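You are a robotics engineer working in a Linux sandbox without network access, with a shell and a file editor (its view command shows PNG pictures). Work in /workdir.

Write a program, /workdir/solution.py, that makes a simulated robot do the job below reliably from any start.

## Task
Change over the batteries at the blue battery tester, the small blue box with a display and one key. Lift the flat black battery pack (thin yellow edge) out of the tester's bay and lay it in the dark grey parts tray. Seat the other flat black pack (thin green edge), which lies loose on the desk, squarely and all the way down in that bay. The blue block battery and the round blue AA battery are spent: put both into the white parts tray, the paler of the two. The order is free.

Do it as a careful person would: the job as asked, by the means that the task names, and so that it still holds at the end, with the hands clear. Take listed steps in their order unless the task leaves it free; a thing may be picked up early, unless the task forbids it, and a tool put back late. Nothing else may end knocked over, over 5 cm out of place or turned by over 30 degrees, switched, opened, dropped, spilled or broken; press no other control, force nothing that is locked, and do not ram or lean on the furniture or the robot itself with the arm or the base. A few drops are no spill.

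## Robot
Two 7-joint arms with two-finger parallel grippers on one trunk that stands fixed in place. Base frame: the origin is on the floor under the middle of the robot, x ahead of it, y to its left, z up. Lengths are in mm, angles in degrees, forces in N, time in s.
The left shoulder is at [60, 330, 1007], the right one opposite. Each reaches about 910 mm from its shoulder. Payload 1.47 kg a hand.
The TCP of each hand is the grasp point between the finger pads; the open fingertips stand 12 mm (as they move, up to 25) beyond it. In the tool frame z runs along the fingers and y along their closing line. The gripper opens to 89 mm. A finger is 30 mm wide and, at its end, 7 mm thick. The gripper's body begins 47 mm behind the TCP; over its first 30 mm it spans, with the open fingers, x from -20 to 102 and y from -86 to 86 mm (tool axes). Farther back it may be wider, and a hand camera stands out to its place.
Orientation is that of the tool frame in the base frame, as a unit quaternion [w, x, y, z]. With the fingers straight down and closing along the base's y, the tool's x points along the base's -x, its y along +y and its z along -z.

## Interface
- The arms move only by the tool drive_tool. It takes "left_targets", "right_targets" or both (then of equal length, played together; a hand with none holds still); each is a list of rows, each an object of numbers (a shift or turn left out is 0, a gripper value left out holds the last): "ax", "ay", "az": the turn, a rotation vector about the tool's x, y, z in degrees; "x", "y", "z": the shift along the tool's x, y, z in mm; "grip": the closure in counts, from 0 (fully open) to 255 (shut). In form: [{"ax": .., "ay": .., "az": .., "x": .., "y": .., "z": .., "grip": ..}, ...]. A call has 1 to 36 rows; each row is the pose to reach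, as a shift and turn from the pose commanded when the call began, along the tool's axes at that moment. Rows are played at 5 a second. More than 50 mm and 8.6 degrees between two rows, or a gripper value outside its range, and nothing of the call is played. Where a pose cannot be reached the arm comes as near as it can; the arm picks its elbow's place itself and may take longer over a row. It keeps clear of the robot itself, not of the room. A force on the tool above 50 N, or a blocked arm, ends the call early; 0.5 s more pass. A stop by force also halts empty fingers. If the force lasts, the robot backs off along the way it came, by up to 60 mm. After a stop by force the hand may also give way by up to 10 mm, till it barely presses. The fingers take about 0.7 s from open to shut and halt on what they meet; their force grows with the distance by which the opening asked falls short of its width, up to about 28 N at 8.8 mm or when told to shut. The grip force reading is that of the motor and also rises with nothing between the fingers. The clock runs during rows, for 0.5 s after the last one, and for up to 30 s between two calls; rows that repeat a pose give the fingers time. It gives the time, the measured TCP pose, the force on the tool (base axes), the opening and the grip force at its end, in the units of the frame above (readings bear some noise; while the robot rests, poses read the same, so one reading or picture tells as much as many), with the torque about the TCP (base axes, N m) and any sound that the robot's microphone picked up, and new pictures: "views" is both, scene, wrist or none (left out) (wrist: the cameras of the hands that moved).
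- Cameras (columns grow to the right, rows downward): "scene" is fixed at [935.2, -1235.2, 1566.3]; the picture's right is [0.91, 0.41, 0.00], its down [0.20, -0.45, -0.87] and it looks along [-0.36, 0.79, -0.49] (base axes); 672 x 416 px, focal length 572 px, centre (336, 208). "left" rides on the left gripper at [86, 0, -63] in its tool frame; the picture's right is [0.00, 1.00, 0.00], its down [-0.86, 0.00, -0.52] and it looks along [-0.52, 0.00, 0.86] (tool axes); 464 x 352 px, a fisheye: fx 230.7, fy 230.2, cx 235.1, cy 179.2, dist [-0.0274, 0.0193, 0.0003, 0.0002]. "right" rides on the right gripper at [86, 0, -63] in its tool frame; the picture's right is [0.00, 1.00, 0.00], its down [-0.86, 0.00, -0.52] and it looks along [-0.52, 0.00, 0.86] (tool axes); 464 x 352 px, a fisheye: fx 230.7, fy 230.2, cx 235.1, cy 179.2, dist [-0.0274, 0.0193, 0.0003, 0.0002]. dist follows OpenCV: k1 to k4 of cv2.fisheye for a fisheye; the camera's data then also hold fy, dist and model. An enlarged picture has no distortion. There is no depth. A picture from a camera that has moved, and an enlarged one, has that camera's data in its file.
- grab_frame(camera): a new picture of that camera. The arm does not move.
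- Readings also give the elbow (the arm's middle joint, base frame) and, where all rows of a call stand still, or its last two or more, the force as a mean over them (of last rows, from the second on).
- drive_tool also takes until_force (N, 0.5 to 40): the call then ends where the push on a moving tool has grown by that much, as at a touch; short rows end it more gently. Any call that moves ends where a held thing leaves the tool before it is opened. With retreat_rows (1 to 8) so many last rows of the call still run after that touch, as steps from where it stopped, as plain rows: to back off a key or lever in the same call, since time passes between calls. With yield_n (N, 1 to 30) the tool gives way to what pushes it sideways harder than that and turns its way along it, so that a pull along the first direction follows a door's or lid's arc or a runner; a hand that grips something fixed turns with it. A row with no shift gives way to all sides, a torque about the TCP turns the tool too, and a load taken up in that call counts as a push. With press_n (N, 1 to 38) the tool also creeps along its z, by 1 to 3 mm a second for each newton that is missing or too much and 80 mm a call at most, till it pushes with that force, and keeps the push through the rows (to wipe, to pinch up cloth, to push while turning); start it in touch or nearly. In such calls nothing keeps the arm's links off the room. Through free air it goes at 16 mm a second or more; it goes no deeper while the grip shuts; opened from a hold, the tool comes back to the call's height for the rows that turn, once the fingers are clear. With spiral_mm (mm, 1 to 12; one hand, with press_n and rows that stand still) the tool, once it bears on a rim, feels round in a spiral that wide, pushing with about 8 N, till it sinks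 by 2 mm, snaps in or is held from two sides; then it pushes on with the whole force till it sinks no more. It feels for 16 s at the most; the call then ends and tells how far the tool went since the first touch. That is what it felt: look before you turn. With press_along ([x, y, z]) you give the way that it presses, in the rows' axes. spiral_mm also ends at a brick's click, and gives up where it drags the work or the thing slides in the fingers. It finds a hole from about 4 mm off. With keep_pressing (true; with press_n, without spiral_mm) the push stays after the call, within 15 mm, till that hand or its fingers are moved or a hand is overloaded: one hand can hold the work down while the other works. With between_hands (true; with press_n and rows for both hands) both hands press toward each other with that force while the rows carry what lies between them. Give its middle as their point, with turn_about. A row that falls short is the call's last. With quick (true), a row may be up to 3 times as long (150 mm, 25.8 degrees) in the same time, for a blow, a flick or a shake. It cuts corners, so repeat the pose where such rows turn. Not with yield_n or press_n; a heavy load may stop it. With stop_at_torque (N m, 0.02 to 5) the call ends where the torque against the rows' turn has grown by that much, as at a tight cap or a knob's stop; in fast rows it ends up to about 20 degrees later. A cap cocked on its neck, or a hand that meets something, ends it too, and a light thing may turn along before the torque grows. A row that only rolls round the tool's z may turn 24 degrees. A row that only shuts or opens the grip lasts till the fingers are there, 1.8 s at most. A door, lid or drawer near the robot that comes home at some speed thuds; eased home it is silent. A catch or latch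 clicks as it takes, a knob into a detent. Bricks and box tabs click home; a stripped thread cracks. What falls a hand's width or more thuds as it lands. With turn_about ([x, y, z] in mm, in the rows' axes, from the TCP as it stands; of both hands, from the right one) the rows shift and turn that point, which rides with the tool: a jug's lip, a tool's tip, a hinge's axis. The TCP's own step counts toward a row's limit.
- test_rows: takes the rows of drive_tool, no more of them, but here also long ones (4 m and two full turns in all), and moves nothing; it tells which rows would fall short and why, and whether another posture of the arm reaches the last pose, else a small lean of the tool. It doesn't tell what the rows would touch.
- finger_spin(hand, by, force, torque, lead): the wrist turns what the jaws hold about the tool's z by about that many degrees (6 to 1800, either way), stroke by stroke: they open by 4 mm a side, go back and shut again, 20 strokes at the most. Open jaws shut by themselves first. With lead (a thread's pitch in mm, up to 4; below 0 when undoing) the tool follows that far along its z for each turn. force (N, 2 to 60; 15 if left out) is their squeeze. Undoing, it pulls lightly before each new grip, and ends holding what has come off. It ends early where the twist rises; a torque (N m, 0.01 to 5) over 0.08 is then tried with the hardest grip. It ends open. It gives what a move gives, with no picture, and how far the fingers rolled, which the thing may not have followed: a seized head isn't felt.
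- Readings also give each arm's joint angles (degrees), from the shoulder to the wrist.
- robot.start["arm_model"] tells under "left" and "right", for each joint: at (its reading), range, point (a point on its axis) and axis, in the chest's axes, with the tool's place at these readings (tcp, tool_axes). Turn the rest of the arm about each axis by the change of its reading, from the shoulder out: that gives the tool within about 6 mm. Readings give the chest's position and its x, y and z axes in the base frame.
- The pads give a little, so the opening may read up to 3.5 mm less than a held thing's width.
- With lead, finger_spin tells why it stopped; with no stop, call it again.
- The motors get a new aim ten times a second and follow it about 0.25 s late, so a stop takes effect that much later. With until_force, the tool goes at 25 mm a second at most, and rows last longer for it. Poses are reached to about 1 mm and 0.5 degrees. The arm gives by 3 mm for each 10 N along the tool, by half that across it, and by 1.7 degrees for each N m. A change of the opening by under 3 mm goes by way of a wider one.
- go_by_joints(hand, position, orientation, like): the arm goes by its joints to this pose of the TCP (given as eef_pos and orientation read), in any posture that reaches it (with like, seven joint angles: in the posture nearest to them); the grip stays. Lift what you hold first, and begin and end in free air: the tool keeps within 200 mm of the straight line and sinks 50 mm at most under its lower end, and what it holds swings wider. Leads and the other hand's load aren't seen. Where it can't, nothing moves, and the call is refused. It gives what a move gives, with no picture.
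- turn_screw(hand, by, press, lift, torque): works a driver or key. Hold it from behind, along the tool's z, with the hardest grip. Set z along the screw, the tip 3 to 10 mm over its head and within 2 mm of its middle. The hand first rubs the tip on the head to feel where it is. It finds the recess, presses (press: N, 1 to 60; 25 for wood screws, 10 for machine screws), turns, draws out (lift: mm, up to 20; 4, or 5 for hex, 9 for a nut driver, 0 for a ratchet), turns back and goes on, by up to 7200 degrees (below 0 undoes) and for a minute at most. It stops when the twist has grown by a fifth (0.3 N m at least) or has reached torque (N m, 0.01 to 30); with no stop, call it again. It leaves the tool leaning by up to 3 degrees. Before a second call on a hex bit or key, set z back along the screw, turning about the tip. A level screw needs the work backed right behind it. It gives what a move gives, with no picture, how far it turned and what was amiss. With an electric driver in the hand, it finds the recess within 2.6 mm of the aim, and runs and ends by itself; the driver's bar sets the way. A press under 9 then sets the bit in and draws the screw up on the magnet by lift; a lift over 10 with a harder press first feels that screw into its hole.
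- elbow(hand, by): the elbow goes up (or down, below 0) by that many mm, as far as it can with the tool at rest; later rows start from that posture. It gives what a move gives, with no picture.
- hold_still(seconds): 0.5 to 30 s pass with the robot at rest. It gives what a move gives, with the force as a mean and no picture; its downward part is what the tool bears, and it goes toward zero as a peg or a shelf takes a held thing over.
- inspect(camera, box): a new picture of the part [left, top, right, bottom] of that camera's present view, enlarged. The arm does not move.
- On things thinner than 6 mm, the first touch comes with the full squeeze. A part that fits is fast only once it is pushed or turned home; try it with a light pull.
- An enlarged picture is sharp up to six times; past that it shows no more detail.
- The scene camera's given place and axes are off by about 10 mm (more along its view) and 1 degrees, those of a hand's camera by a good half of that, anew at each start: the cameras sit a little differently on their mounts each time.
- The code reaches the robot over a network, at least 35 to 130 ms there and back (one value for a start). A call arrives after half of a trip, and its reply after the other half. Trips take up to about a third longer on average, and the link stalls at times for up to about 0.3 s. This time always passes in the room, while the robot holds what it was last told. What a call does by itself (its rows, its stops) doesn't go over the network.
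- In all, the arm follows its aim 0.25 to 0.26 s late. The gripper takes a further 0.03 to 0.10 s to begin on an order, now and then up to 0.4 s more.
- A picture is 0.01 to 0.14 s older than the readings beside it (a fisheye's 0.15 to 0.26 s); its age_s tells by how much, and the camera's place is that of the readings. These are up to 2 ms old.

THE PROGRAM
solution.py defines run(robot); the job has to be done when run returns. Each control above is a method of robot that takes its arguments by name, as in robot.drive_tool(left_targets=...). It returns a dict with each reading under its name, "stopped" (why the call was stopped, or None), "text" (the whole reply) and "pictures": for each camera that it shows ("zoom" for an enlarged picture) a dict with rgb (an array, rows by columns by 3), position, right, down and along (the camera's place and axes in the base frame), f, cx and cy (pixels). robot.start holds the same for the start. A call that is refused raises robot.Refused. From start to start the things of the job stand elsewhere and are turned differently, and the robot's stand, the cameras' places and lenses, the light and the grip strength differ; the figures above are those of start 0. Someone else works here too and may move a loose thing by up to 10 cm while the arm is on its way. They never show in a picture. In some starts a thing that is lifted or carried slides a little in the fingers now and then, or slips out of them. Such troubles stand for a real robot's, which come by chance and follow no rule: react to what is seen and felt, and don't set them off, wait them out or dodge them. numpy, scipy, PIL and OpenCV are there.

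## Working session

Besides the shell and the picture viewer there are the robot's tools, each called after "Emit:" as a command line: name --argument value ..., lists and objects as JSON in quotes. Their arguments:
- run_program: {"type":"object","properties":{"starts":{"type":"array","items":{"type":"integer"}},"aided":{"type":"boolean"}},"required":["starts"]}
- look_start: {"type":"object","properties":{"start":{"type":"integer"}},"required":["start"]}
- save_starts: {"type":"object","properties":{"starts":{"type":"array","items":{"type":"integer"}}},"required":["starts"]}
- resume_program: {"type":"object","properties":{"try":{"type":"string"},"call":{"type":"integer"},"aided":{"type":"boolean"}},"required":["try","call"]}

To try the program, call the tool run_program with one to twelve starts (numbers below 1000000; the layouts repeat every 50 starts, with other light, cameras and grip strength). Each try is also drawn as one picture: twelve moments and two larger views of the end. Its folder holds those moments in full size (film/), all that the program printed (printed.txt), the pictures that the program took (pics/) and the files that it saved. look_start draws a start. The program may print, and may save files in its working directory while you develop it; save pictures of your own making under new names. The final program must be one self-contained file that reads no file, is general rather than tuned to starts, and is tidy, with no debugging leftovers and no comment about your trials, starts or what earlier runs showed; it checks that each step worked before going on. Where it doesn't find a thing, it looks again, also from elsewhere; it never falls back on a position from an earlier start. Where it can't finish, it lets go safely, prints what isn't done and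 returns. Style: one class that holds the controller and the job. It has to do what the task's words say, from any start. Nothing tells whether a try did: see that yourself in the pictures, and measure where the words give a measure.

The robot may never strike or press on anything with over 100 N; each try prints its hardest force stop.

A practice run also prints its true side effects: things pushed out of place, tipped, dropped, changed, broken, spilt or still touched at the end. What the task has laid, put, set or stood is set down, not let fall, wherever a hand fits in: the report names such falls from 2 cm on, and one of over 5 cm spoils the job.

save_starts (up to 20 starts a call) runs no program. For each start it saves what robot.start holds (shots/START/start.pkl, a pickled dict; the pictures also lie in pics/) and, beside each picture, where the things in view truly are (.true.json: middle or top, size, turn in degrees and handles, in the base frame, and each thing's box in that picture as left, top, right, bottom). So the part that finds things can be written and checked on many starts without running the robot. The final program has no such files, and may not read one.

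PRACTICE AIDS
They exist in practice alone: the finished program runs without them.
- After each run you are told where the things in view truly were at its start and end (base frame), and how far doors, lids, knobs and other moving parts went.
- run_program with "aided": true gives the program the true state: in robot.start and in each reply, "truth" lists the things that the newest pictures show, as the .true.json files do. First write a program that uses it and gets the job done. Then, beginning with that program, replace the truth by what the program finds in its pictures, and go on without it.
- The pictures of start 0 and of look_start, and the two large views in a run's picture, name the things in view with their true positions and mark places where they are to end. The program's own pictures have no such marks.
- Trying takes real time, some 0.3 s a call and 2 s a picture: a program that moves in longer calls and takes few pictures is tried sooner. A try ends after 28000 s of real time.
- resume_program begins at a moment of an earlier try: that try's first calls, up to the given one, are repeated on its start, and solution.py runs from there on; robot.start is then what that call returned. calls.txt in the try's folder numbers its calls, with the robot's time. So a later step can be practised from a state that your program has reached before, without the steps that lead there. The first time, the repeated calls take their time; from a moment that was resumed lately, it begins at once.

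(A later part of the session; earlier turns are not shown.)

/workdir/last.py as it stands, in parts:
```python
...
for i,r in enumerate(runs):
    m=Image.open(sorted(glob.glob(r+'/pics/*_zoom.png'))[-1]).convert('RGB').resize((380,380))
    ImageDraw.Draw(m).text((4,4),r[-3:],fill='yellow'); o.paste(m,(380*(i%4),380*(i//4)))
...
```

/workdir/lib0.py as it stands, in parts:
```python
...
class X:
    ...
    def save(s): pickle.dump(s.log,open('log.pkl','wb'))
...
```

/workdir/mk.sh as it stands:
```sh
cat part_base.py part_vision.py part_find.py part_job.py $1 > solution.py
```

View /workdir/v/a.png

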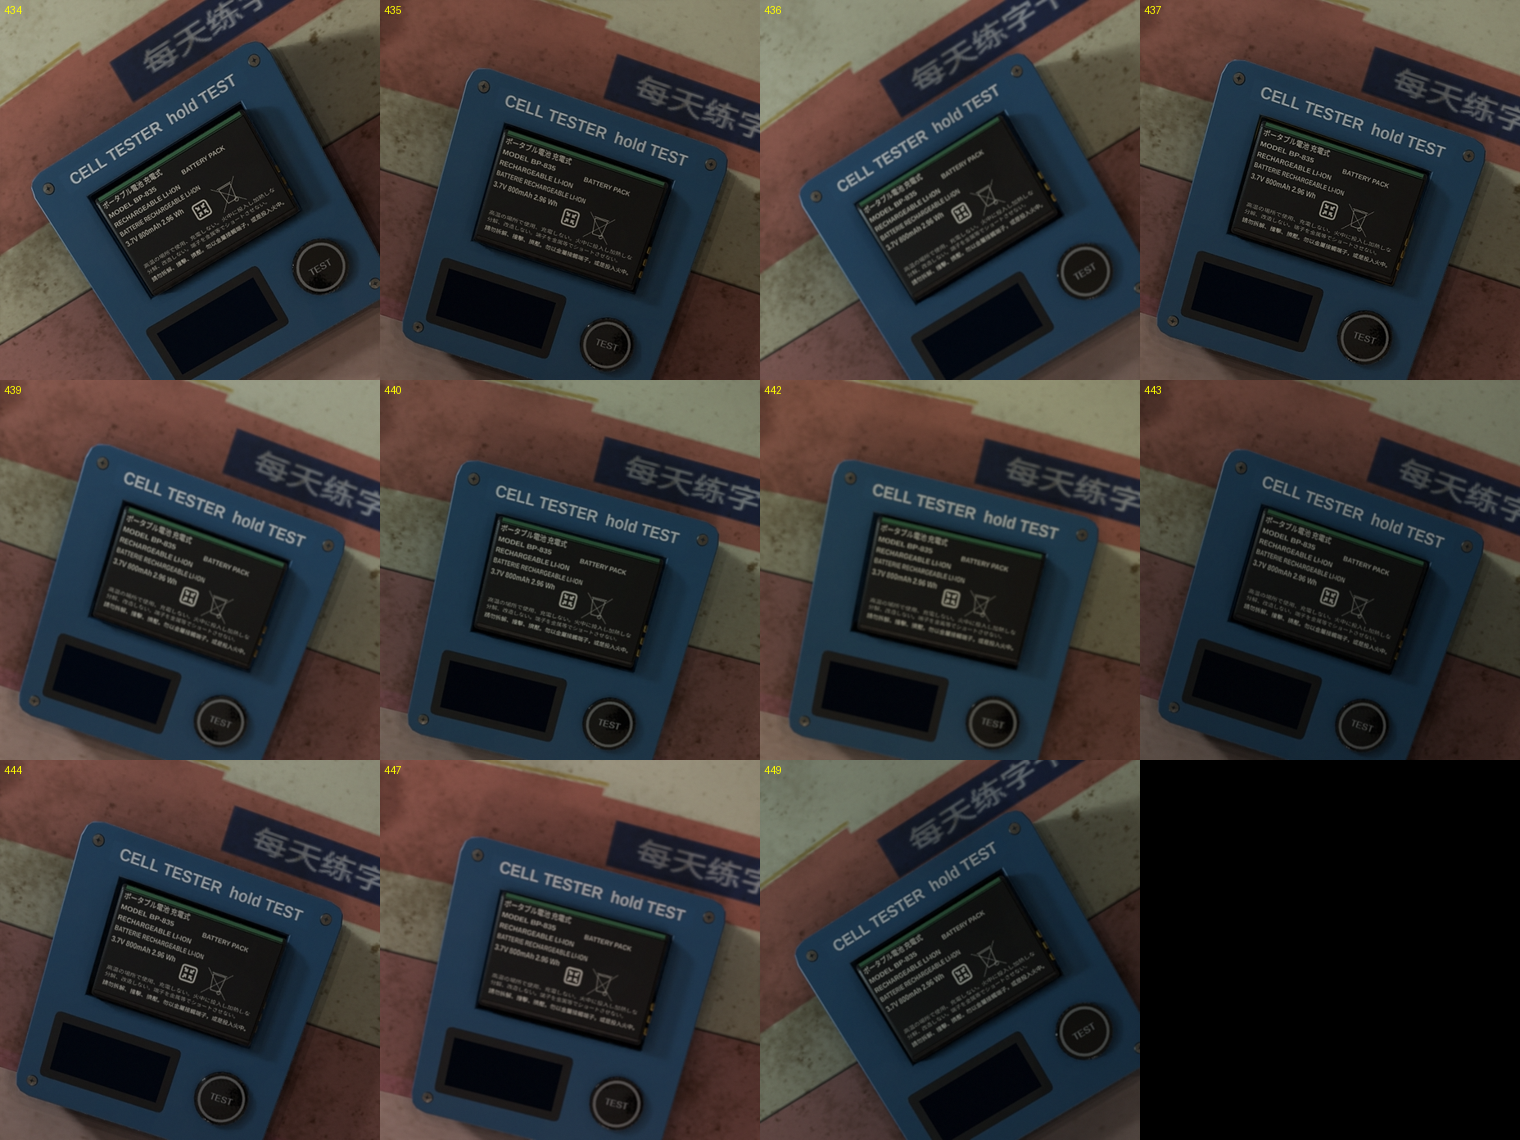

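Emit:
run_program --starts '[500,501,502,503,504,505,506,507,508,509]'

```text
start 500: the program ran to its end; ended at 373 s after 286 calls; force stops 0; side effects: none; picture: runs/024_start500/film.png
truly, at the start (base frame, mm): yellow-edged battery pack middle [732.0, -100.0, 767.0], turned -90.0 degrees; grey parts tray top [496.0, -310.0, 751.0], turned 159.0 degrees; green-edged battery pack middle [567.0, 137.0, 753.0], turned -48.0 degrees; battery tester bay top [732.0, -100.0, 764.0], turned -90.0 degrees; block battery middle [616.0, 200.0, 759.0], turned -90.0 degrees; white parts tray top [600.0, 293.0, 751.0], turned 150.0 degrees; aa battery middle [634.0, -14.0, 757.0], turned 130.0 degrees; parts tray middle [496.0, -310.0, 758.0], turned 159.0 degrees; parts tray middle [600.0, 293.0, 758.0], turned 150.0 degrees; test key middle [695.0, -124.0, 768.0], slid to -0.0 (shut 0.0, open 2.0); thumb stick middle [726.0, 226.0, 781.0], turned to 0.0 degrees (shut 0.0, open 20.0); battery tester middle [720.0, -100.0, 759.0], turned -90.0 degrees; red circuit board middle [715.0, -320.0, 753.0], turned -90.0 degrees; ribbon cable middle [754.0, 204.0, 773.0], turned to 0.1 degrees (shut 0.0, open 50.0); ribbon loop middle [771.0, 194.0, 776.0], turned to -0.0 degrees (shut 0.0, open 50.0); opened gamepad middle [766.0, 232.0, 764.0], turned -90.0 degrees
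truly, at the end (base frame, mm): yellow-edged battery pack middle [496.0, -308.0, 755.0], turned -21.0 degrees; grey parts tray top [496.0, -310.0, 751.0], turned 159.0 degrees; green-edged battery pack middle [733.0, -99.0, 767.0], turned -90.0 degrees; battery tester bay top [732.0, -100.0, 764.0], turned -90.0 degrees; block battery middle [617.0, 282.0, 760.0], turned -30.0 degrees; white parts tray top [600.0, 293.0, 751.0], turned 150.0 degrees; aa battery middle [579.0, 306.0, 759.0], turned -120.0 degrees; parts tray middle [496.0, -310.0, 758.0], turned 159.0 degrees; parts tray middle [600.0, 293.0, 758.0], turned 150.0 degrees; antistatic brush middle [698.0, -424.0, 758.0], turned -82.0 degrees
truly, parts that move: test key slides from 0 (shut) to 2 (open) mm: -0 at the start, -0 to -0 on the way, -0 at the end; thumb stick turns from 0 (shut) to 20 (open) degrees: 0 at the start, 0 to 0 on the way, 0 at the end; ribbon cable turns from 0 (shut) to 50 (open) degrees: 0.1 at the start, 0.1 to 0.1 on the way, 0.1 at the end; ribbon loop turns from 0 (shut) to 50 (open) degrees: -0 at the start, -0 to -0 on the way, -0 at the end; tweezer leg turns from 0 (shut) to 4 (open) degrees: -0 at the start, -0 to -0 on the way, -0 at the end; swivel cap turns from 0 (shut) to 360 (open) degrees: -0 at the start, -0 to -0 on the way, -0 at the end; flex contact pad turns from 0 (shut) to 50 (open) degrees: 2.1 at the start, 2.1 to 2.1 on the way, 2.1 at the end; thumb stick turns from 0 (shut) to 20 (open) degrees: 0 at the start, 0 to 0 on the way, 0 at the end
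AA battery: the fingers have missed it
yellow pack: stopped in row 11 (right hand): the held thing left the tool; the commanded pose is now the measured one
Done: all four batteries are seen in their places.

start 501: the program ran to its end; ended at 287 s after 244 calls; force stops 0; side effects: none; picture: runs/024_start501/film.png
truly, at the start (base frame, mm): yellow-edged battery pack middle [732.0, -100.0, 767.0], turned -90.0 degrees; grey parts tray top [547.0, -208.0, 751.0], turned 10.0 degrees; green-edged battery pack middle [512.0, -106.0, 753.0], turned -54.0 degrees; battery tester bay top [732.0, -100.0, 764.0], turned -90.0 degrees; block battery middle [616.0, 200.0, 759.0], turned -90.0 degrees; white parts tray top [473.0, 123.0, 751.0], turned -107.0 degrees; aa battery middle [636.0, 84.0, 757.0], turned 17.0 degrees; parts tray middle [473.0, 123.0, 758.0], turned -107.0 degrees; parts tray middle [547.0, -208.0, 758.0], turned 10.0 degrees; test key middle [695.0, -124.0, 768.0], slid to -0.0 (shut 0.0, open 2.0); thumb stick middle [726.0, 226.0, 781.0], turned to 0.0 degrees (shut 0.0, open 20.0); pair of tweezers middle [732.0, 51.0, 755.0], turned -134.0 degrees; battery tester middle [720.0, -100.0, 759.0], turned -90.0 degrees; tweezer leg middle [728.0, 38.0, 755.0], turned to -0.0 degrees (shut 0.0, open 4.0); opened gamepad middle [766.0, 232.0, 764.0], turned -90.0 degrees; swivel cap middle [779.0, 99.0, 758.0], turned to -0.0 degrees (shut 0.0, open 360.0)
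truly, at the end (base frame, mm): yellow-edged battery pack middle [547.0, -208.0, 755.0], turned -170.0 degrees; grey parts tray top [547.0, -208.0, 751.0], turned 10.0 degrees; green-edged battery pack middle [732.0, -100.0, 767.0], turned -90.0 degrees; battery tester bay top [732.0, -100.0, 764.0], turned -90.0 degrees; block battery middle [476.0, 142.0, 760.0], turned -107.0 degrees; white parts tray top [473.0, 123.0, 751.0], turned -107.0 degrees; aa battery middle [468.0, 107.0, 759.0], turned -17.0 degrees; antistatic brush middle [698.0, -424.0, 758.0], turned -82.0 degrees; parts tray middle [547.0, -208.0, 758.0], turned 10.0 degrees
truly, parts that move: test key slides from 0 (shut) to 2 (open) mm: -0 at the start, -0 to -0 on the way, -0 at the end; thumb stick turns from 0 (shut) to 20 (open) degrees: 0 at the start, 0 to 0 on the way, 0 at the end; tweezer leg turns from 0 (shut) to 4 (open) degrees: -0 at the start, -0 to -0 on the way, -0 at the end; swivel cap turns from 0 (shut) to 360 (open) degrees: -0 at the start, -0 to -0 on the way, -0 at the end; heat key slides from 0 (shut) to 2 (open) mm: -0 at the start, -0 to -0 on the way, -0 at the end; thumb stick turns from 0 (shut) to 20 (open) degrees: 0 at the start, 0 to 0 on the way, 0 at the end; ribbon cable turns from 0 (shut) to 50 (open) degrees: 0.1 at the start, 0.1 to 0.1 on the way, 0.1 at the end; ribbon loop turns from 0 (shut) to 50 (open) degrees: -0 at the start, -0 to -0 on the way, -0 at the end
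Done: all four batteries are seen in their places.

start 502: the program ran to its end; ended at 350 s after 271 calls; force stops 0; side effects: none; picture: runs/024_start502/film.png
truly, at the start (base frame, mm): yellow-edged battery pack middle [732.0, -100.0, 767.0], turned -90.0 degrees; grey parts tray top [574.0, -334.0, 751.0], turned 112.0 degrees; green-edged battery pack middle [455.0, 50.0, 753.0], turned 26.0 degrees; battery tester bay top [732.0, -100.0, 764.0], turned -90.0 degrees; block battery middle [616.0, 200.0, 759.0], turned -90.0 degrees; white parts tray top [487.0, 191.0, 751.0], turned 4.0 degrees; aa battery middle [650.0, 64.0, 757.0], turned 110.0 degrees; parts tray middle [487.0, 191.0, 758.0], turned 4.0 degrees; thumb stick middle [726.0, 226.0, 781.0], turned to 0.0 degrees (shut 0.0, open 20.0); parts tray middle [574.0, -334.0, 758.0], turned 112.0 degrees; ribbon cable middle [754.0, 204.0, 773.0], turned to 0.1 degrees (shut 0.0, open 50.0); test key middle [695.0, -124.0, 768.0], slid to -0.0 (shut 0.0, open 2.0); ribbon loop middle [771.0, 194.0, 776.0], turned to -0.0 degrees (shut 0.0, open 50.0); opened gamepad middle [766.0, 232.0, 764.0], turned -90.0 degrees; thumb stick middle [787.0, 258.0, 784.0], turned to 0.0 degrees (shut 0.0, open 20.0); battery tester middle [720.0, -100.0, 759.0], turned -90.0 degrees
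truly, at the end (base frame, mm): yellow-edged battery pack middle [573.0, -334.0, 755.0], turned -79.0 degrees; grey parts tray top [574.0, -334.0, 751.0], turned 112.0 degrees; green-edged battery pack middle [732.0, -100.0, 767.0], turned -91.0 degrees; battery tester bay top [732.0, -100.0, 764.0], turned -90.0 degrees; block battery middle [506.0, 193.0, 760.0], turned -176.0 degrees; white parts tray top [487.0, 191.0, 751.0], turned 4.0 degrees; aa battery middle [459.0, 188.0, 759.0], turned 94.0 degrees; parts tray middle [574.0, -334.0, 758.0], turned 112.0 degrees; antistatic brush middle [698.0, -424.0, 758.0], turned -82.0 degrees; parts tray middle [487.0, 191.0, 758.0], turned 4.0 degrees
truly, parts that move: thumb stick turns from 0 (shut) to 20 (open) degrees: 0 at the start, 0 to 0 on the way, 0 at the end; ribbon cable turns from 0 (shut) to 50 (open) degrees: 0.1 at the start, 0.1 to 0.1 on the way, 0.1 at the end; test key slides from 0 (shut) to 2 (open) mm: -0 at the start, -0 to -0 on the way, -0 at the end; ribbon loop turns from 0 (shut) to 50 (open) degrees: -0 at the start, -0 to -0 on the way, -0 at the end; thumb stick turns from 0 (shut) to 20 (open) degrees: 0 at the start, 0 to 0 on the way, 0 at the end; tweezer leg turns from 0 (shut) to 4 (open) degrees: -0 at the start, -0 to -0 on the way, -0 at the end; swivel cap turns from 0 (shut) to 360 (open) degrees: -0 at the start, -0 to -0 on the way, -0 at the end; flex contact pad turns from 0 (shut) to 50 (open) degrees: 2.1 at the start, 2.1 to 2.1 on the way, 2.1 at the end
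block battery: it is no longer where it was
yellow pack: stopped in row 10 (right hand): the held thing left the tool; the commanded pose is now the measured one
Done: all four batteries are seen in their places.

start 503: the program ran to its end; ended at 332 s after 261 calls; force stops 0; side effects: none; picture: runs/024_start503/film.png
truly, at the start (base frame, mm): yellow-edged battery pack middle [782.0, -100.0, 767.0], turned -90.0 degrees; grey parts tray top [513.0, -361.0, 751.0], turned -91.0 degrees; green-edged battery pack middle [630.0, -20.0, 753.0], turned -18.0 degrees; battery tester bay top [782.0, -100.0, 764.0], turned -90.0 degrees; block battery middle [666.0, 200.0, 759.0], turned -90.0 degrees; white parts tray top [528.0, 206.0, 751.0], turned 0.0 degrees; aa battery middle [654.0, 68.0, 757.0], turned 169.0 degrees; parts tray middle [528.0, 206.0, 758.0], turned 0.0 degrees; parts tray middle [513.0, -361.0, 758.0], turned -91.0 degrees; thumb stick middle [776.0, 226.0, 781.0], turned to 0.0 degrees (shut 0.0, open 20.0); pair of tweezers middle [782.0, 51.0, 755.0], turned -134.0 degrees; tweezer leg middle [778.0, 38.0, 755.0], turned to -0.0 degrees (shut 0.0, open 4.0); ribbon cable middle [804.0, 204.0, 773.0], turned to 0.1 degrees (shut 0.0, open 50.0); opened gamepad middle [816.0, 232.0, 764.0], turned -90.0 degrees; swivel cap middle [829.0, 99.0, 758.0], turned to -0.0 degrees (shut 0.0, open 360.0); flex contact pad middle [846.0, 171.0, 775.0], turned to 2.1 degrees (shut 0.0, open 50.0)
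truly, at the end (base frame, mm): yellow-edged battery pack middle [511.0, -371.0, 755.0], turned -99.0 degrees; grey parts tray top [513.0, -361.0, 751.0], turned -91.0 degrees; green-edged battery pack middle [782.0, -102.0, 767.0], turned -90.0 degrees; battery tester bay top [782.0, -101.0, 764.0], turned -90.0 degrees; block battery middle [548.0, 209.0, 760.0], turned -179.0 degrees; white parts tray top [528.0, 206.0, 751.0], turned 0.0 degrees; aa battery middle [500.0, 203.0, 759.0], turned 91.0 degrees; parts tray middle [513.0, -361.0, 758.0], turned -91.0 degrees; parts tray middle [528.0, 206.0, 758.0], turned 0.0 degrees
truly, parts that move: thumb stick turns from 0 (shut) to 20 (open) degrees: 0 at the start, 0 to 0 on the way, 0 at the end; tweezer leg turns from 0 (shut) to 4 (open) degrees: -0 at the start, -0 to -0 on the way, -0 at the end; ribbon cable turns from 0 (shut) to 50 (open) degrees: 0.1 at the start, 0.1 to 0.1 on the way, 0.1 at the end; swivel cap turns from 0 (shut) to 360 (open) degrees: -0 at the start, -0 to -0 on the way, -0 at the end; flex contact pad turns from 0 (shut) to 50 (open) degrees: 2.1 at the start, 2.1 to 2.1 on the way, 2.1 at the end; test key slides from 0 (shut) to 2 (open) mm: -0 at the start, -0 to -0 on the way, -0 at the end; thumb stick turns from 0 (shut) to 20 (open) degrees: 0 at the start, 0 to 0 on the way, 0 at the end; thumb stick turns from 0 (shut) to 20 (open) degrees: 0 at the start, 0 to 0 on the way, 0 at the end
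yellow pack: stopped in row 13 (right hand): the held thing left the tool; the commanded pose is now the measured one
Done: all four batteries are seen in their places.

start 504: the program ran to its end; ended at 298 s after 246 calls; force stops 0; side effects: none; picture: runs/024_start504/film.png
truly, at the start (base frame, mm): yellow-edged battery pack middle [732.0, -100.0, 767.0], turned -90.0 degrees; grey parts tray top [465.0, -293.0, 751.0], turned -88.0 degrees; green-edged battery pack middle [641.0, -7.0, 753.0], turned 138.0 degrees; battery tester bay top [732.0, -100.0, 764.0], turned -90.0 degrees; block battery middle [616.0, 200.0, 759.0], turned -90.0 degrees; white parts tray top [545.0, 64.0, 751.0], turned -99.0 degrees; aa battery middle [629.0, 85.0, 757.0], turned 68.0 degrees; parts tray middle [465.0, -293.0, 758.0], turned -88.0 degrees; parts tray middle [545.0, 64.0, 758.0], turned -99.0 degrees; test key middle [695.0, -124.0, 768.0], slid to -0.0 (shut 0.0, open 2.0); red circuit board middle [715.0, -320.0, 753.0], turned -90.0 degrees; thumb stick middle [726.0, 226.0, 781.0], turned to 0.0 degrees (shut 0.0, open 20.0); battery tester middle [720.0, -100.0, 759.0], turned -90.0 degrees; pair of tweezers middle [732.0, 51.0, 755.0], turned -134.0 degrees; tweezer leg middle [728.0, 38.0, 755.0], turned to -0.0 degrees (shut 0.0, open 4.0); ribbon loop middle [771.0, 194.0, 776.0], turned to -0.0 degrees (shut 0.0, open 50.0)
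truly, at the end (base frame, mm): yellow-edged battery pack middle [465.0, -293.0, 755.0], turned -100.0 degrees; grey parts tray top [465.0, -293.0, 751.0], turned -88.0 degrees; green-edged battery pack middle [733.0, -99.0, 767.0], turned -90.0 degrees; battery tester bay top [733.0, -98.0, 764.0], turned -90.0 degrees; block battery middle [547.0, 82.0, 760.0], turned -99.0 degrees; white parts tray top [545.0, 64.0, 751.0], turned -99.0 degrees; aa battery middle [542.0, 46.0, 759.0], turned 170.0 degrees; parts tray middle [465.0, -293.0, 758.0], turned -88.0 degrees; antistatic brush middle [698.0, -424.0, 758.0], turned -82.0 degrees
truly, parts that move: test key slides from 0 (shut) to 2 (open) mm: -0 at the start, -0 to -0 on the way, -0 at the end; thumb stick turns from 0 (shut) to 20 (open) degrees: 0 at the start, 0 to 0 on the way, 0 at the end; tweezer leg turns from 0 (shut) to 4 (open) degrees: -0 at the start, -0 to -0 on the way, -0 at the end; ribbon loop turns from 0 (shut) to 50 (open) degrees: -0 at the start, -0 to -0 on the way, -0 at the end; flex contact pad turns from 0 (shut) to 50 (open) degrees: 2.1 at the start, 2.1 to 2.1 on the way, 2.1 at the end; heat key slides from 0 (shut) to 2 (open) mm: -0 at the start, -0 to -0 on the way, -0 at the end; swivel cap turns from 0 (shut) to 360 (open) degrees: -0 at the start, -0 to -0 on the way, -0 at the end; ribbon cable turns from 0 (shut) to 50 (open) degrees: 0.1 at the start, 0.1 to 0.1 on the way, 0.1 at the end
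block battery: it is no longer where it was
Done: all four batteries are seen in their places.

start 505: the program ran to its end; ended at 331 s after 253 calls; force stops 0; side effects: none; picture: runs/024_start505/film.png
truly, at the start (base frame, mm): yellow-edged battery pack middle [832.0, -100.0, 767.0], turned -90.0 degrees; grey parts tray top [630.0, -342.0, 751.0], turned 79.0 degrees; green-edged battery pack middle [576.0, -31.0, 753.0], turned 178.0 degrees; battery tester bay top [832.0, -100.0, 764.0], turned -90.0 degrees; block battery middle [716.0, 200.0, 759.0], turned -90.0 degrees; white parts tray top [666.0, 302.0, 751.0], turned 116.0 degrees; aa battery middle [712.0, 20.0, 757.0], turned -140.0 degrees; parts tray middle [666.0, 302.0, 758.0], turned 116.0 degrees; parts tray middle [630.0, -342.0, 758.0], turned 79.0 degrees
truly, at the end (base frame, mm): yellow-edged battery pack middle [630.0, -342.0, 755.0], turned 56.0 degrees; grey parts tray top [630.0, -342.0, 751.0], turned 79.0 degrees; green-edged battery pack middle [833.0, -102.0, 767.0], turned -90.0 degrees; battery tester bay top [833.0, -101.0, 764.0], turned -90.0 degrees; block battery middle [673.0, 284.0, 760.0], turned -63.0 degrees; white parts tray top [666.0, 302.0, 751.0], turned 116.0 degrees; aa battery middle [653.0, 327.0, 759.0], turned -153.0 degrees; parts tray middle [630.0, -342.0, 758.0], turned 79.0 degrees; parts tray middle [666.0, 302.0, 758.0], turned 116.0 degrees
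truly, parts that move: tweezer leg turns from 0 (shut) to 4 (open) degrees: -0 at the start, -0 to -0 on the way, -0 at the end; swivel cap turns from 0 (shut) to 360 (open) degrees: -0 at the start, -0 to -0 on the way, -0 at the end; test key slides from 0 (shut) to 2 (open) mm: -0 at the start, -0 to -0 on the way, -0 at the end; top pedestal drawer slides from 0 (shut) to 455 (open) mm: 0 at the start, 0 to 0 on the way, 0 at the end; thumb stick turns from 0 (shut) to 20 (open) degrees: 0 at the start, 0 to 0 on the way, 0 at the end; ribbon cable turns from 0 (shut) to 50 (open) degrees: 0.1 at the start, 0.1 to 0.1 on the way, 0.1 at the end; ribbon loop turns from 0 (shut) to 50 (open) degrees: -0 at the start, -0 to -0 on the way, -0 at the end; flex contact pad turns from 0 (shut) to 50 (open) degrees: 2.1 at the start, 2.1 to 2.1 on the way, 2.1 at the end
green pack: stopped in row 11 (right hand): the held thing left the tool; the commanded pose is now the measured one
Done: all four batteries are seen in their places.

start 506: the program ran to its end; ended at 303 s after 239 calls; force stops 0; side effects: none; picture: runs/024_start506/film.png
truly, at the start (base frame, mm): yellow-edged battery pack middle [732.0, -100.0, 767.0], turned -90.0 degrees; grey parts tray top [466.0, -105.0, 751.0], turned -73.0 degrees; green-edged battery pack middle [520.0, -243.0, 753.0], turned -173.0 degrees; battery tester bay top [732.0, -100.0, 764.0], turned -90.0 degrees; block battery middle [616.0, 200.0, 759.0], turned -90.0 degrees; white parts tray top [597.0, 342.0, 751.0], turned -59.0 degrees; aa battery middle [619.0, -19.0, 757.0], turned -150.0 degrees; parts tray middle [466.0, -105.0, 758.0], turned -73.0 degrees; parts tray middle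 [597.0, 342.0, 758.0], turned -59.0 degrees; test key middle [695.0, -124.0, 768.0], slid to -0.0 (shut 0.0, open 2.0); thumb stick middle [726.0, 226.0, 781.0], turned to 0.0 degrees (shut 0.0, open 20.0); battery tester middle [720.0, -100.0, 759.0], turned -90.0 degrees; red circuit board middle [715.0, -320.0, 753.0], turned -90.0 degrees; pair of tweezers middle [732.0, 51.0, 755.0], turned -134.0 degrees; opened gamepad middle [766.0, 232.0, 764.0], turned -90.0 degrees; tweezer leg middle [728.0, 38.0, 755.0], turned to -0.0 degrees (shut 0.0, open 4.0)
truly, at the end (base frame, mm): yellow-edged battery pack middle [467.0, -103.0, 755.0], turned -85.0 degrees; grey parts tray top [466.0, -105.0, 751.0], turned -73.0 degrees; green-edged battery pack middle [731.0, -100.0, 767.0], turned -90.0 degrees; battery tester bay top [732.0, -101.0, 764.0], turned -90.0 degrees; block battery middle [606.0, 323.0, 760.0], turned -59.0 degrees; white parts tray top [597.0, 342.0, 751.0], turned -59.0 degrees; aa battery middle [588.0, 359.0, 759.0], turned -149.0 degrees; parts tray middle [597.0, 342.0, 758.0], turned -59.0 degrees; antistatic brush middle [698.0, -424.0, 758.0], turned -82.0 degrees
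truly, parts that move: test key slides from 0 (shut) to 2 (open) mm: -0 at the start, -0 to -0 on the way, -0 at the end; thumb stick turns from 0 (shut) to 20 (open) degrees: 0 at the start, 0 to 0 on the way, 0 at the end; tweezer leg turns from 0 (shut) to 4 (open) degrees: -0 at the start, -0 to -0 on the way, -0 at the end; swivel cap turns from 0 (shut) to 360 (open) degrees: -0 at the start, -0 to -0 on the way, -0 at the end; flex contact pad turns from 0 (shut) to 50 (open) degrees: 2.1 at the start, 2.1 to 2.1 on the way, 2.1 at the end; thumb stick turns from 0 (shut) to 20 (open) degrees: 0 at the start, 0 to 0 on the way, 0 at the end; ribbon cable turns from 0 (shut) to 50 (open) degrees: 0.1 at the start, 0.1 to 0.1 on the way, 0.1 at the end; ribbon loop turns from 0 (shut) to 50 (open) degrees: -0 at the start, -0 to -0 on the way, -0 at the end
Done: all four batteries are seen in their places.

start 507: the program ran to its end; ended at 304 s after 246 calls; force stops 0; side effects: none; picture: runs/024_start507/film.png
truly, at the start (base frame, mm): yellow-edged battery pack middle [782.0, -100.0, 767.0], turned -90.0 degrees; grey parts tray top [542.0, -336.0, 751.0], turned 140.0 degrees; green-edged battery pack middle [588.0, 27.0, 753.0], turned -85.0 degrees; battery tester bay top [782.0, -100.0, 764.0], turned -90.0 degrees; block battery middle [666.0, 200.0, 759.0], turned -90.0 degrees; white parts tray top [587.0, 316.0, 751.0], turned -151.0 degrees; aa battery middle [695.0, 75.0, 757.0], turned 143.0 degrees; parts tray middle [587.0, 316.0, 758.0], turned -151.0 degrees; parts tray middle [542.0, -336.0, 758.0], turned 140.0 degrees
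truly, at the end (base frame, mm): yellow-edged battery pack middle [540.0, -337.0, 755.0], turned 140.0 degrees; grey parts tray top [542.0, -336.0, 751.0], turned 140.0 degrees; green-edged battery pack middle [783.0, -100.0, 767.0], turned -90.0 degrees; battery tester bay top [782.0, -101.0, 764.0], turned -90.0 degrees; block battery middle [602.0, 325.0, 760.0], turned -150.0 degrees; white parts tray top [587.0, 316.0, 751.0], turned -151.0 degrees; aa battery middle [571.0, 305.0, 759.0], turned 119.0 degrees; parts tray middle [542.0, -336.0, 758.0], turned 140.0 degrees; parts tray middle [587.0, 316.0, 758.0], turned -151.0 degrees
truly, parts that move: test key slides from 0 (shut) to 2 (open) mm: -0 at the start, -0 to -0 on the way, -0 at the end; tweezer leg turns from 0 (shut) to 4 (open) degrees: -0 at the start, -0 to -0 on the way, -0 at the end; swivel cap turns from 0 (shut) to 360 (open) degrees: -0 at the start, -0 to -0 on the way, -0 at the end; flex contact pad turns from 0 (shut) to 50 (open) degrees: 2.1 at the start, 2.1 to 2.1 on the way, 2.1 at the end; thumb stick turns from 0 (shut) to 20 (open) degrees: 0 at the start, 0 to 0 on the way, 0 at the end; thumb stick turns from 0 (shut) to 20 (open) degrees: 0 at the start, 0 to 0 on the way, 0 at the end; thumb stick turns from 0 (shut) to 20 (open) degrees: 0 at the start, 0 to 0 on the way, 0 at the end; ribbon cable turns from 0 (shut) to 50 (open) degrees: 0.1 at the start, 0.1 to 0.1 on the way, 0.1 at the end
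Done: all four batteries are seen in their places.

start 508: the program ran to its end; ended at 323 s after 251 calls; force stops 0; side effects: none; picture: runs/024_start508/film.png
truly, at the start (base frame, mm): yellow-edged battery pack middle [782.0, -50.0, 767.0], turned -90.0 degrees; grey parts tray top [558.0, -237.0, 751.0], turned 83.0 degrees; green-edged battery pack middle [582.0, -65.0, 753.0], turned 23.0 degrees; battery tester bay top [782.0, -50.0, 764.0], turned -90.0 degrees; block battery middle [666.0, 250.0, 759.0], turned -90.0 degrees; white parts tray top [501.0, 218.0, 751.0], turned 12.0 degrees; aa battery middle [693.0, -21.0, 757.0], turned 106.0 degrees; parts tray middle [558.0, -237.0, 758.0], turned 83.0 degrees; parts tray middle [501.0, 218.0, 758.0], turned 12.0 degrees; test key middle [745.0, -74.0, 768.0], slid to -0.0 (shut 0.0, open 2.0); red circuit board middle [765.0, -270.0, 753.0], turned -90.0 degrees; battery tester middle [770.0, -50.0, 759.0], turned -90.0 degrees; antistatic brush middle [748.0, -374.0, 758.0], turned -82.0 degrees; tweezer leg middle [778.0, 88.0, 755.0], turned to -0.0 degrees (shut 0.0, open 4.0); pair of tweezers middle [782.0, 101.0, 755.0], turned -134.0 degrees; heat key middle [837.0, -484.0, 770.0], slid to -0.0 (shut 0.0, open 2.0)
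truly, at the end (base frame, mm): yellow-edged battery pack middle [559.0, -237.0, 755.0], turned -85.0 degrees; grey parts tray top [558.0, -237.0, 751.0], turned 83.0 degrees; green-edged battery pack middle [781.0, -51.0, 767.0], turned -90.0 degrees; battery tester bay top [782.0, -51.0, 764.0], turned -90.0 degrees; block battery middle [519.0, 224.0, 760.0], turned -168.0 degrees; white parts tray top [501.0, 218.0, 751.0], turned 12.0 degrees; aa battery middle [479.0, 213.0, 759.0], turned 101.0 degrees; parts tray middle [501.0, 218.0, 758.0], turned 12.0 degrees; parts tray middle [558.0, -237.0, 758.0], turned 83.0 degrees
truly, parts that move: test key slides from 0 (shut) to 2 (open) mm: -0 at the start, -0 to -0 on the way, -0 at the end; tweezer leg turns from 0 (shut) to 4 (open) degrees: -0 at the start, -0 to -0 on the way, -0 at the end; heat key slides from 0 (shut) to 2 (open) mm: -0 at the start, -0 to -0 on the way, -0 at the end; swivel cap turns from 0 (shut) to 360 (open) degrees: -0 at the start, -0 to -0 on the way, -0 at the end; thumb stick turns from 0 (shut) to 20 (open) degrees: 0 at the start, 0 to 0 on the way, 0 at the end; ribbon loop turns from 0 (shut) to 50 (open) degrees: -0 at the start, -0 to -0 on the way, -0 at the end; flex contact pad turns from 0 (shut) to 50 (open) degrees: 2.1 at the start, 2.1 to 2.1 on the way, 2.1 at the end; thumb stick turns from 0 (shut) to 20 (open) degrees: 0 at the start, 0 to 0 on the way, 0 at the end
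block battery: the fingers have missed it
Done: all four batteries are seen in their places.

start 509: the program ran to its end; ended at 389 s after 309 calls; force stops 0; side effects: none; picture: runs/024_start509/film.png
truly, at the start (base frame, mm): yellow-edged battery pack middle [782.0, -100.0, 767.0], turned -90.0 degrees; grey parts tray top [495.0, -254.0, 751.0], turned -69.0 degrees; green-edged battery pack middle [573.0, -87.0, 753.0], turned -81.0 degrees; battery tester bay top [782.0, -100.0, 764.0], turned -90.0 degrees; block battery middle [666.0, 200.0, 759.0], turned -90.0 degrees; white parts tray top [594.0, 375.0, 751.0], turned 15.0 degrees; aa battery middle [682.0, -75.0, 757.0], turned 135.0 degrees; parts tray middle [495.0, -254.0, 758.0], turned -69.0 degrees; parts tray middle [594.0, 375.0, 758.0], turned 15.0 degrees; battery tester middle [770.0, -100.0, 759.0], turned -90.0 degrees; red circuit board middle [765.0, -320.0, 753.0], turned -90.0 degrees
truly, at the end (base frame, mm): yellow-edged battery pack middle [493.0, -254.0, 755.0], turned 133.0 degrees; grey parts tray top [495.0, -254.0, 751.0], turned -69.0 degrees; green-edged battery pack middle [782.0, -97.0, 767.0], turned -90.0 degrees; battery tester bay top [782.0, -97.0, 764.0], turned -90.0 degrees; block battery middle [613.0, 382.0, 760.0], turned -165.0 degrees; white parts tray top [594.0, 375.0, 751.0], turned 15.0 degrees; aa battery middle [576.0, 370.0, 759.0], turned -76.0 degrees; parts tray middle [594.0, 375.0, 758.0], turned 15.0 degrees; parts tray middle [495.0, -254.0, 758.0], turned -69.0 degrees
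truly, parts that move: tweezer leg turns from 0 (shut) to 4 (open) degrees: -0 at the start, -0 to -0 on the way, -0 at the end; swivel cap turns from 0 (shut) to 360 (open) degrees: -0 at the start, -0 to -0 on the way, -0 at the end; test key slides from 0 (shut) to 2 (open) mm: -0 at the start, -0 to -0 on the way, -0 at the end; thumb stick turns from 0 (shut) to 20 (open) degrees: 0 at the start, 0 to 0 on the way, 0 at the end; ribbon cable turns from 0 (shut) to 50 (open) degrees: 0.1 at the start, 0.1 to 0.1 on the way, 0.1 at the end; ribbon loop turns from 0 (shut) to 50 (open) degrees: -0 at the start, -0 to -0 on the way, -0 at the end; flex contact pad turns from 0 (shut) to 50 (open) degrees: 2.1 at the start, 2.1 to 2.1 on the way, 2.1 at the end; thumb stick turns from 0 (shut) to 20 (open) degrees: 0 at the start, 0 to 0 on the way, 0 at the end
block battery: it is no longer where it was
block battery: the white tray is no longer where it was
Done: all four batteries are seen in their places.
```

```bash
cd /workdir && cmp solution.py final_021.py; awk '$2>85 && $2<200 {printf "%s:%s:%s ", $1,$2,substr($4,1,4)}' runs/024_start509/calls.txt; echo; ls runs/024_start509/pics | grep png | sed 's/_zoom.png//' | tr '\n' ' '; grep -c inspect runs/024_start509/calls.txt
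```

```text
66:86.5:go_b 67:87.7:hold 68:87.8:insp 69:87.9:insp 70:89.0:go_b 71:90.3:hold 72:90.3:insp 73:90.5:insp 74:91.8:go_b 75:93.8:driv 76:95.0:hold 77:95.0:insp 78:96.2:driv 79:97.8:go_b 80:99.0:hold 81:99.1:insp 82:99.2:insp 83:100.5:go_b 84:101.7:hold 85:101.8:insp 86:102.7:go_b 87:104.0:hold 88:104.0:insp 89:105.4:go_b 90:106.6:driv 91:107.8:hold 92:107.9:insp 93:108.9:driv 94:113.3:driv 95:114.2:driv 96:116.0:driv 97:118.2:driv 98:121.3:driv 99:122.6:hold 100:122.6:insp 101:122.7:insp 102:123.7:driv 103:126.9:driv 104:132.3:driv 105:135.1:driv 106:136.8:driv 107:138.2:driv 108:139.1:driv 109:140.5:driv 110:142.9:go_b 111:144.1:hold 112:144.2:insp 113:144.3:insp 114:146.3:go_b 115:147.6:hold 116:147.6:insp 117:147.7:insp 118:149.1:go_b 119:151.1:driv 120:152.3:hold 121:152.4:insp 122:153.4:driv 123:157.5:driv 124:158.5:driv 125:160.3:driv 126:162.4:driv 127:165.6:driv 128:166.8:hold 129:166.9:insp 130:170.3:driv 131:172.1:driv 132:173.4:driv 133:174.2:driv 134:175.5:driv 135:177.8:go_b 136:179.0:hold 137:179.1:insp 138:179.2:insp 139:180.2:go_b 140:181.4:hold 141:181.4:insp 142:181.6:insp 143:182.5:go_b 144:183.8:hold 145:183.8:insp 146:183.9:insp 147:185.5:go_b 148:186.8:hold 149:186.8:insp 150:187.1:insp 151:188.6:go_b 152:189.8:driv 153:191.0:hold 154:191.1:insp 155:192.1:driv 156:196.2:driv 157:197.2:driv 158:199.0:driv 
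000_left.png 000_right.png 000_scene.png 005 008 012 016 019 023 026 030 035 038 042 046 049 053 056 060 063 067 072 075 077 082 083 086 087 092 097 098 101 104 109 119 120 133 134 137 138 143 153 162 163 166 167 170 171 174 175 180 189 198 199 203 204 207 208 211 212 218 227 236 237 238 239 242 243 246 247 251 256 272 273 276 277 282 291 294 297 300 304 313 314 315 316 321 322 325 326 329 330 333 334 337 338 339 340 343 344 345 346 99
```

```bash
cd /workdir && python3 -c "
from PIL import Image
ims=[Image.open(f'runs/024_start509/pics/{n}_zoom.png').convert('RGB').resize((400,400)) for n in ('083','119','120','153')]
o=Image.new('RGB',(1600,400))
for i,m in enumerate(ims): o.paste(m.point(lambda v:min(255,int(v*1.3))),(400*i,0))
o.save('v/a.png')"
```

```text
(no output)
```

View /workdir/v/a.png

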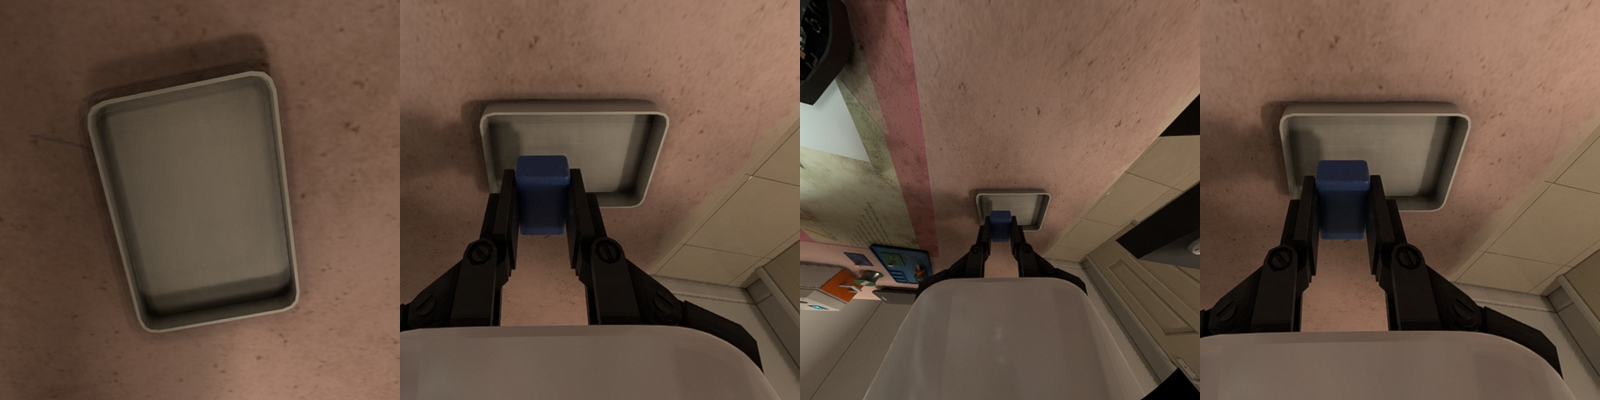

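```bash
cd /workdir && sh mk.sh dev_log.py && cat off.py && cat sv.py && ls runs/*/views.pkl | wc -l
```

```text
import pickle,glob,time,sys,os
import numpy as np,cv2
from mont import mont
np.set_printoptions(suppress=True,linewidth=200,precision=2)
src=''.join(open(f).read() for f in ['part_base.py','part_vision.py','part_find.py','part_job.py'] if os.path.exists(f))
exec(compile(src,'core','exec'))
class Fake:
    Refused=KeyError
    def __init__(s,n=1): s.start=pickle.load(open(f'shots/{n%50}/start.pkl','rb'))
def datasets():
    for f in sorted(glob.glob('runs/00[89]_*/data.pkl')):
        yield int(f.split('start')[1].split('/')[0]),pickle.load(open(f,'rb'))
TN={'tester':'battery tester bay','grey tray':'grey parts tray','white tray':'white parts tray','green pack':'green-edged battery pack','yellow pack':'yellow-edged battery pack','block battery':'block battery','AA battery':'aa battery'}
def true_pose(j,T,name):
    t=T[TN[name]]; c=np.array(t.get('centre',t.get('top')),float); yaw=t['yaw']
    if name=='tester': return j.level(c[0]-12,c[1],768,yaw+90)
    if 'pack' in name: return j.level(c[0],c[1],c[2]+3.5,yaw+90)
    if 'block' in name: return j.level(c[0],c[1],767.5,yaw+90)
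    return j.level(c[0],c[1],750+SIZE[name][2],yaw)
def calibrated():
    C=pickle.load(open('cal.pkl','rb'))
    for n,D in datasets():
        j=BatteryChange(Fake(n))
        for h in ('right','left'): j.mount_error[h]=C[n,h][0]
        j.desk=C[n,'right'][1]; j.desks={h:C[n,h][1] for h in SIDE}
        for v in D['survey']+D['close']+D['cal']['left']+D['cal']['right']: v['camera']=v['given']@j.mount_error[v['hand']]
        for h in SIDE:
            f,ok=j.flatten(D['cal'][h][2],j.level(600,140*SIDE[h],750),(70,110),2); j.desk_tint[h]=np.median(j.tints(f)[ok>0],axis=0)
        yield n,j,D

def err(j,P,Q,name):
    d=np.linalg.inv(Q)@P; y=j.yaw_of(d)
    if name not in('tester','AA battery'): y=(y+90)%180-90
    return np.r_[d[:2,3],y]
def load(run):
    D=pickle.load(open(glob.glob(f'runs/{run}*/views.pkl')[0],'rb')); j=BatteryChange(Fake(1))
    j.prints,j.mount_error,j.desk_tint,j.desk=D['prints'],D['mount'],D['tint'],D['desk']
    return j,D['views']
def shown(j,v,mask=True):
    f=v['rgb'].astype(float); im=np.clip(255*(f/np.percentile(f,99.5))**.7,0,255).astype(np.uint8)[...,::-1].copy()
    if mask: cv2.drawContours(im,cv2.findContours(j.unhidden(v),cv2.RETR_LIST,cv2.CHAIN_APPROX_NONE)[0],-1,(0,255,0),1)
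    return im
from off import *
j,V=load(sys.argv[1]); ims=[]
for k in map(int,sys.argv[2:]):
    im=shown(j,V[k]); cv2.putText(im,str(k),(5,20),0,.7,(0,255,255),2); ims.append(im)
mont(ims,min(4,len(ims)),'v/a.png',1)
45
```

Emit:
run_program --starts '[509]' --aided true

```text
start 509: the program ran to its end; ended at 361 s after 285 calls; force stops 0; side effects: none; picture: runs/025_start509/film.png
truly, at the start (base frame, mm): yellow-edged battery pack middle [782.0, -100.0, 767.0], turned -90.0 degrees; grey parts tray top [495.0, -254.0, 751.0], turned -69.0 degrees; green-edged battery pack middle [573.0, -87.0, 753.0], turned -81.0 degrees; battery tester bay top [782.0, -100.0, 764.0], turned -90.0 degrees; block battery middle [666.0, 200.0, 759.0], turned -90.0 degrees; white parts tray top [594.0, 375.0, 751.0], turned 15.0 degrees; aa battery middle [682.0, -75.0, 757.0], turned 135.0 degrees; parts tray middle [495.0, -254.0, 758.0], turned -69.0 degrees; parts tray middle [594.0, 375.0, 758.0], turned 15.0 degrees; battery tester middle [770.0, -100.0, 759.0], turned -90.0 degrees; red circuit board middle [765.0, -320.0, 753.0], turned -90.0 degrees
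truly, at the end (base frame, mm): yellow-edged battery pack middle [494.0, -255.0, 755.0], turned 134.0 degrees; grey parts tray top [495.0, -254.0, 751.0], turned -69.0 degrees; green-edged battery pack middle [782.0, -100.0, 767.0], turned -90.0 degrees; battery tester bay top [782.0, -100.0, 764.0], turned -90.0 degrees; block battery middle [612.0, 382.0, 760.0], turned -165.0 degrees; white parts tray top [594.0, 375.0, 751.0], turned 15.0 degrees; aa battery middle [572.0, 371.0, 759.0], turned -75.0 degrees; parts tray middle [594.0, 375.0, 758.0], turned 15.0 degrees; parts tray middle [495.0, -254.0, 758.0], turned -69.0 degrees
truly, parts that move: tweezer leg turns from 0 (shut) to 4 (open) degrees: -0 at the start, -0 to -0 on the way, -0 at the end; swivel cap turns from 0 (shut) to 360 (open) degrees: -0 at the start, -0 to -0 on the way, -0 at the end; test key slides from 0 (shut) to 2 (open) mm: -0 at the start, -0 to -0 on the way, -0 at the end; thumb stick turns from 0 (shut) to 20 (open) degrees: 0 at the start, 0 to 0 on the way, 0 at the end; ribbon cable turns from 0 (shut) to 50 (open) degrees: 0.1 at the start, 0.1 to 0.1 on the way, 0.1 at the end; ribbon loop turns from 0 (shut) to 50 (open) degrees: -0 at the start, -0 to -0 on the way, -0 at the end; flex contact pad turns from 0 (shut) to 50 (open) degrees: 2.1 at the start, 2.1 to 2.1 on the way, 2.1 at the end; thumb stick turns from 0 (shut) to 20 (open) degrees: 0 at the start, 0 to 0 on the way, 0 at the end
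AA battery: the fingers have missed it
Done: all four batteries are seen in their places.
```

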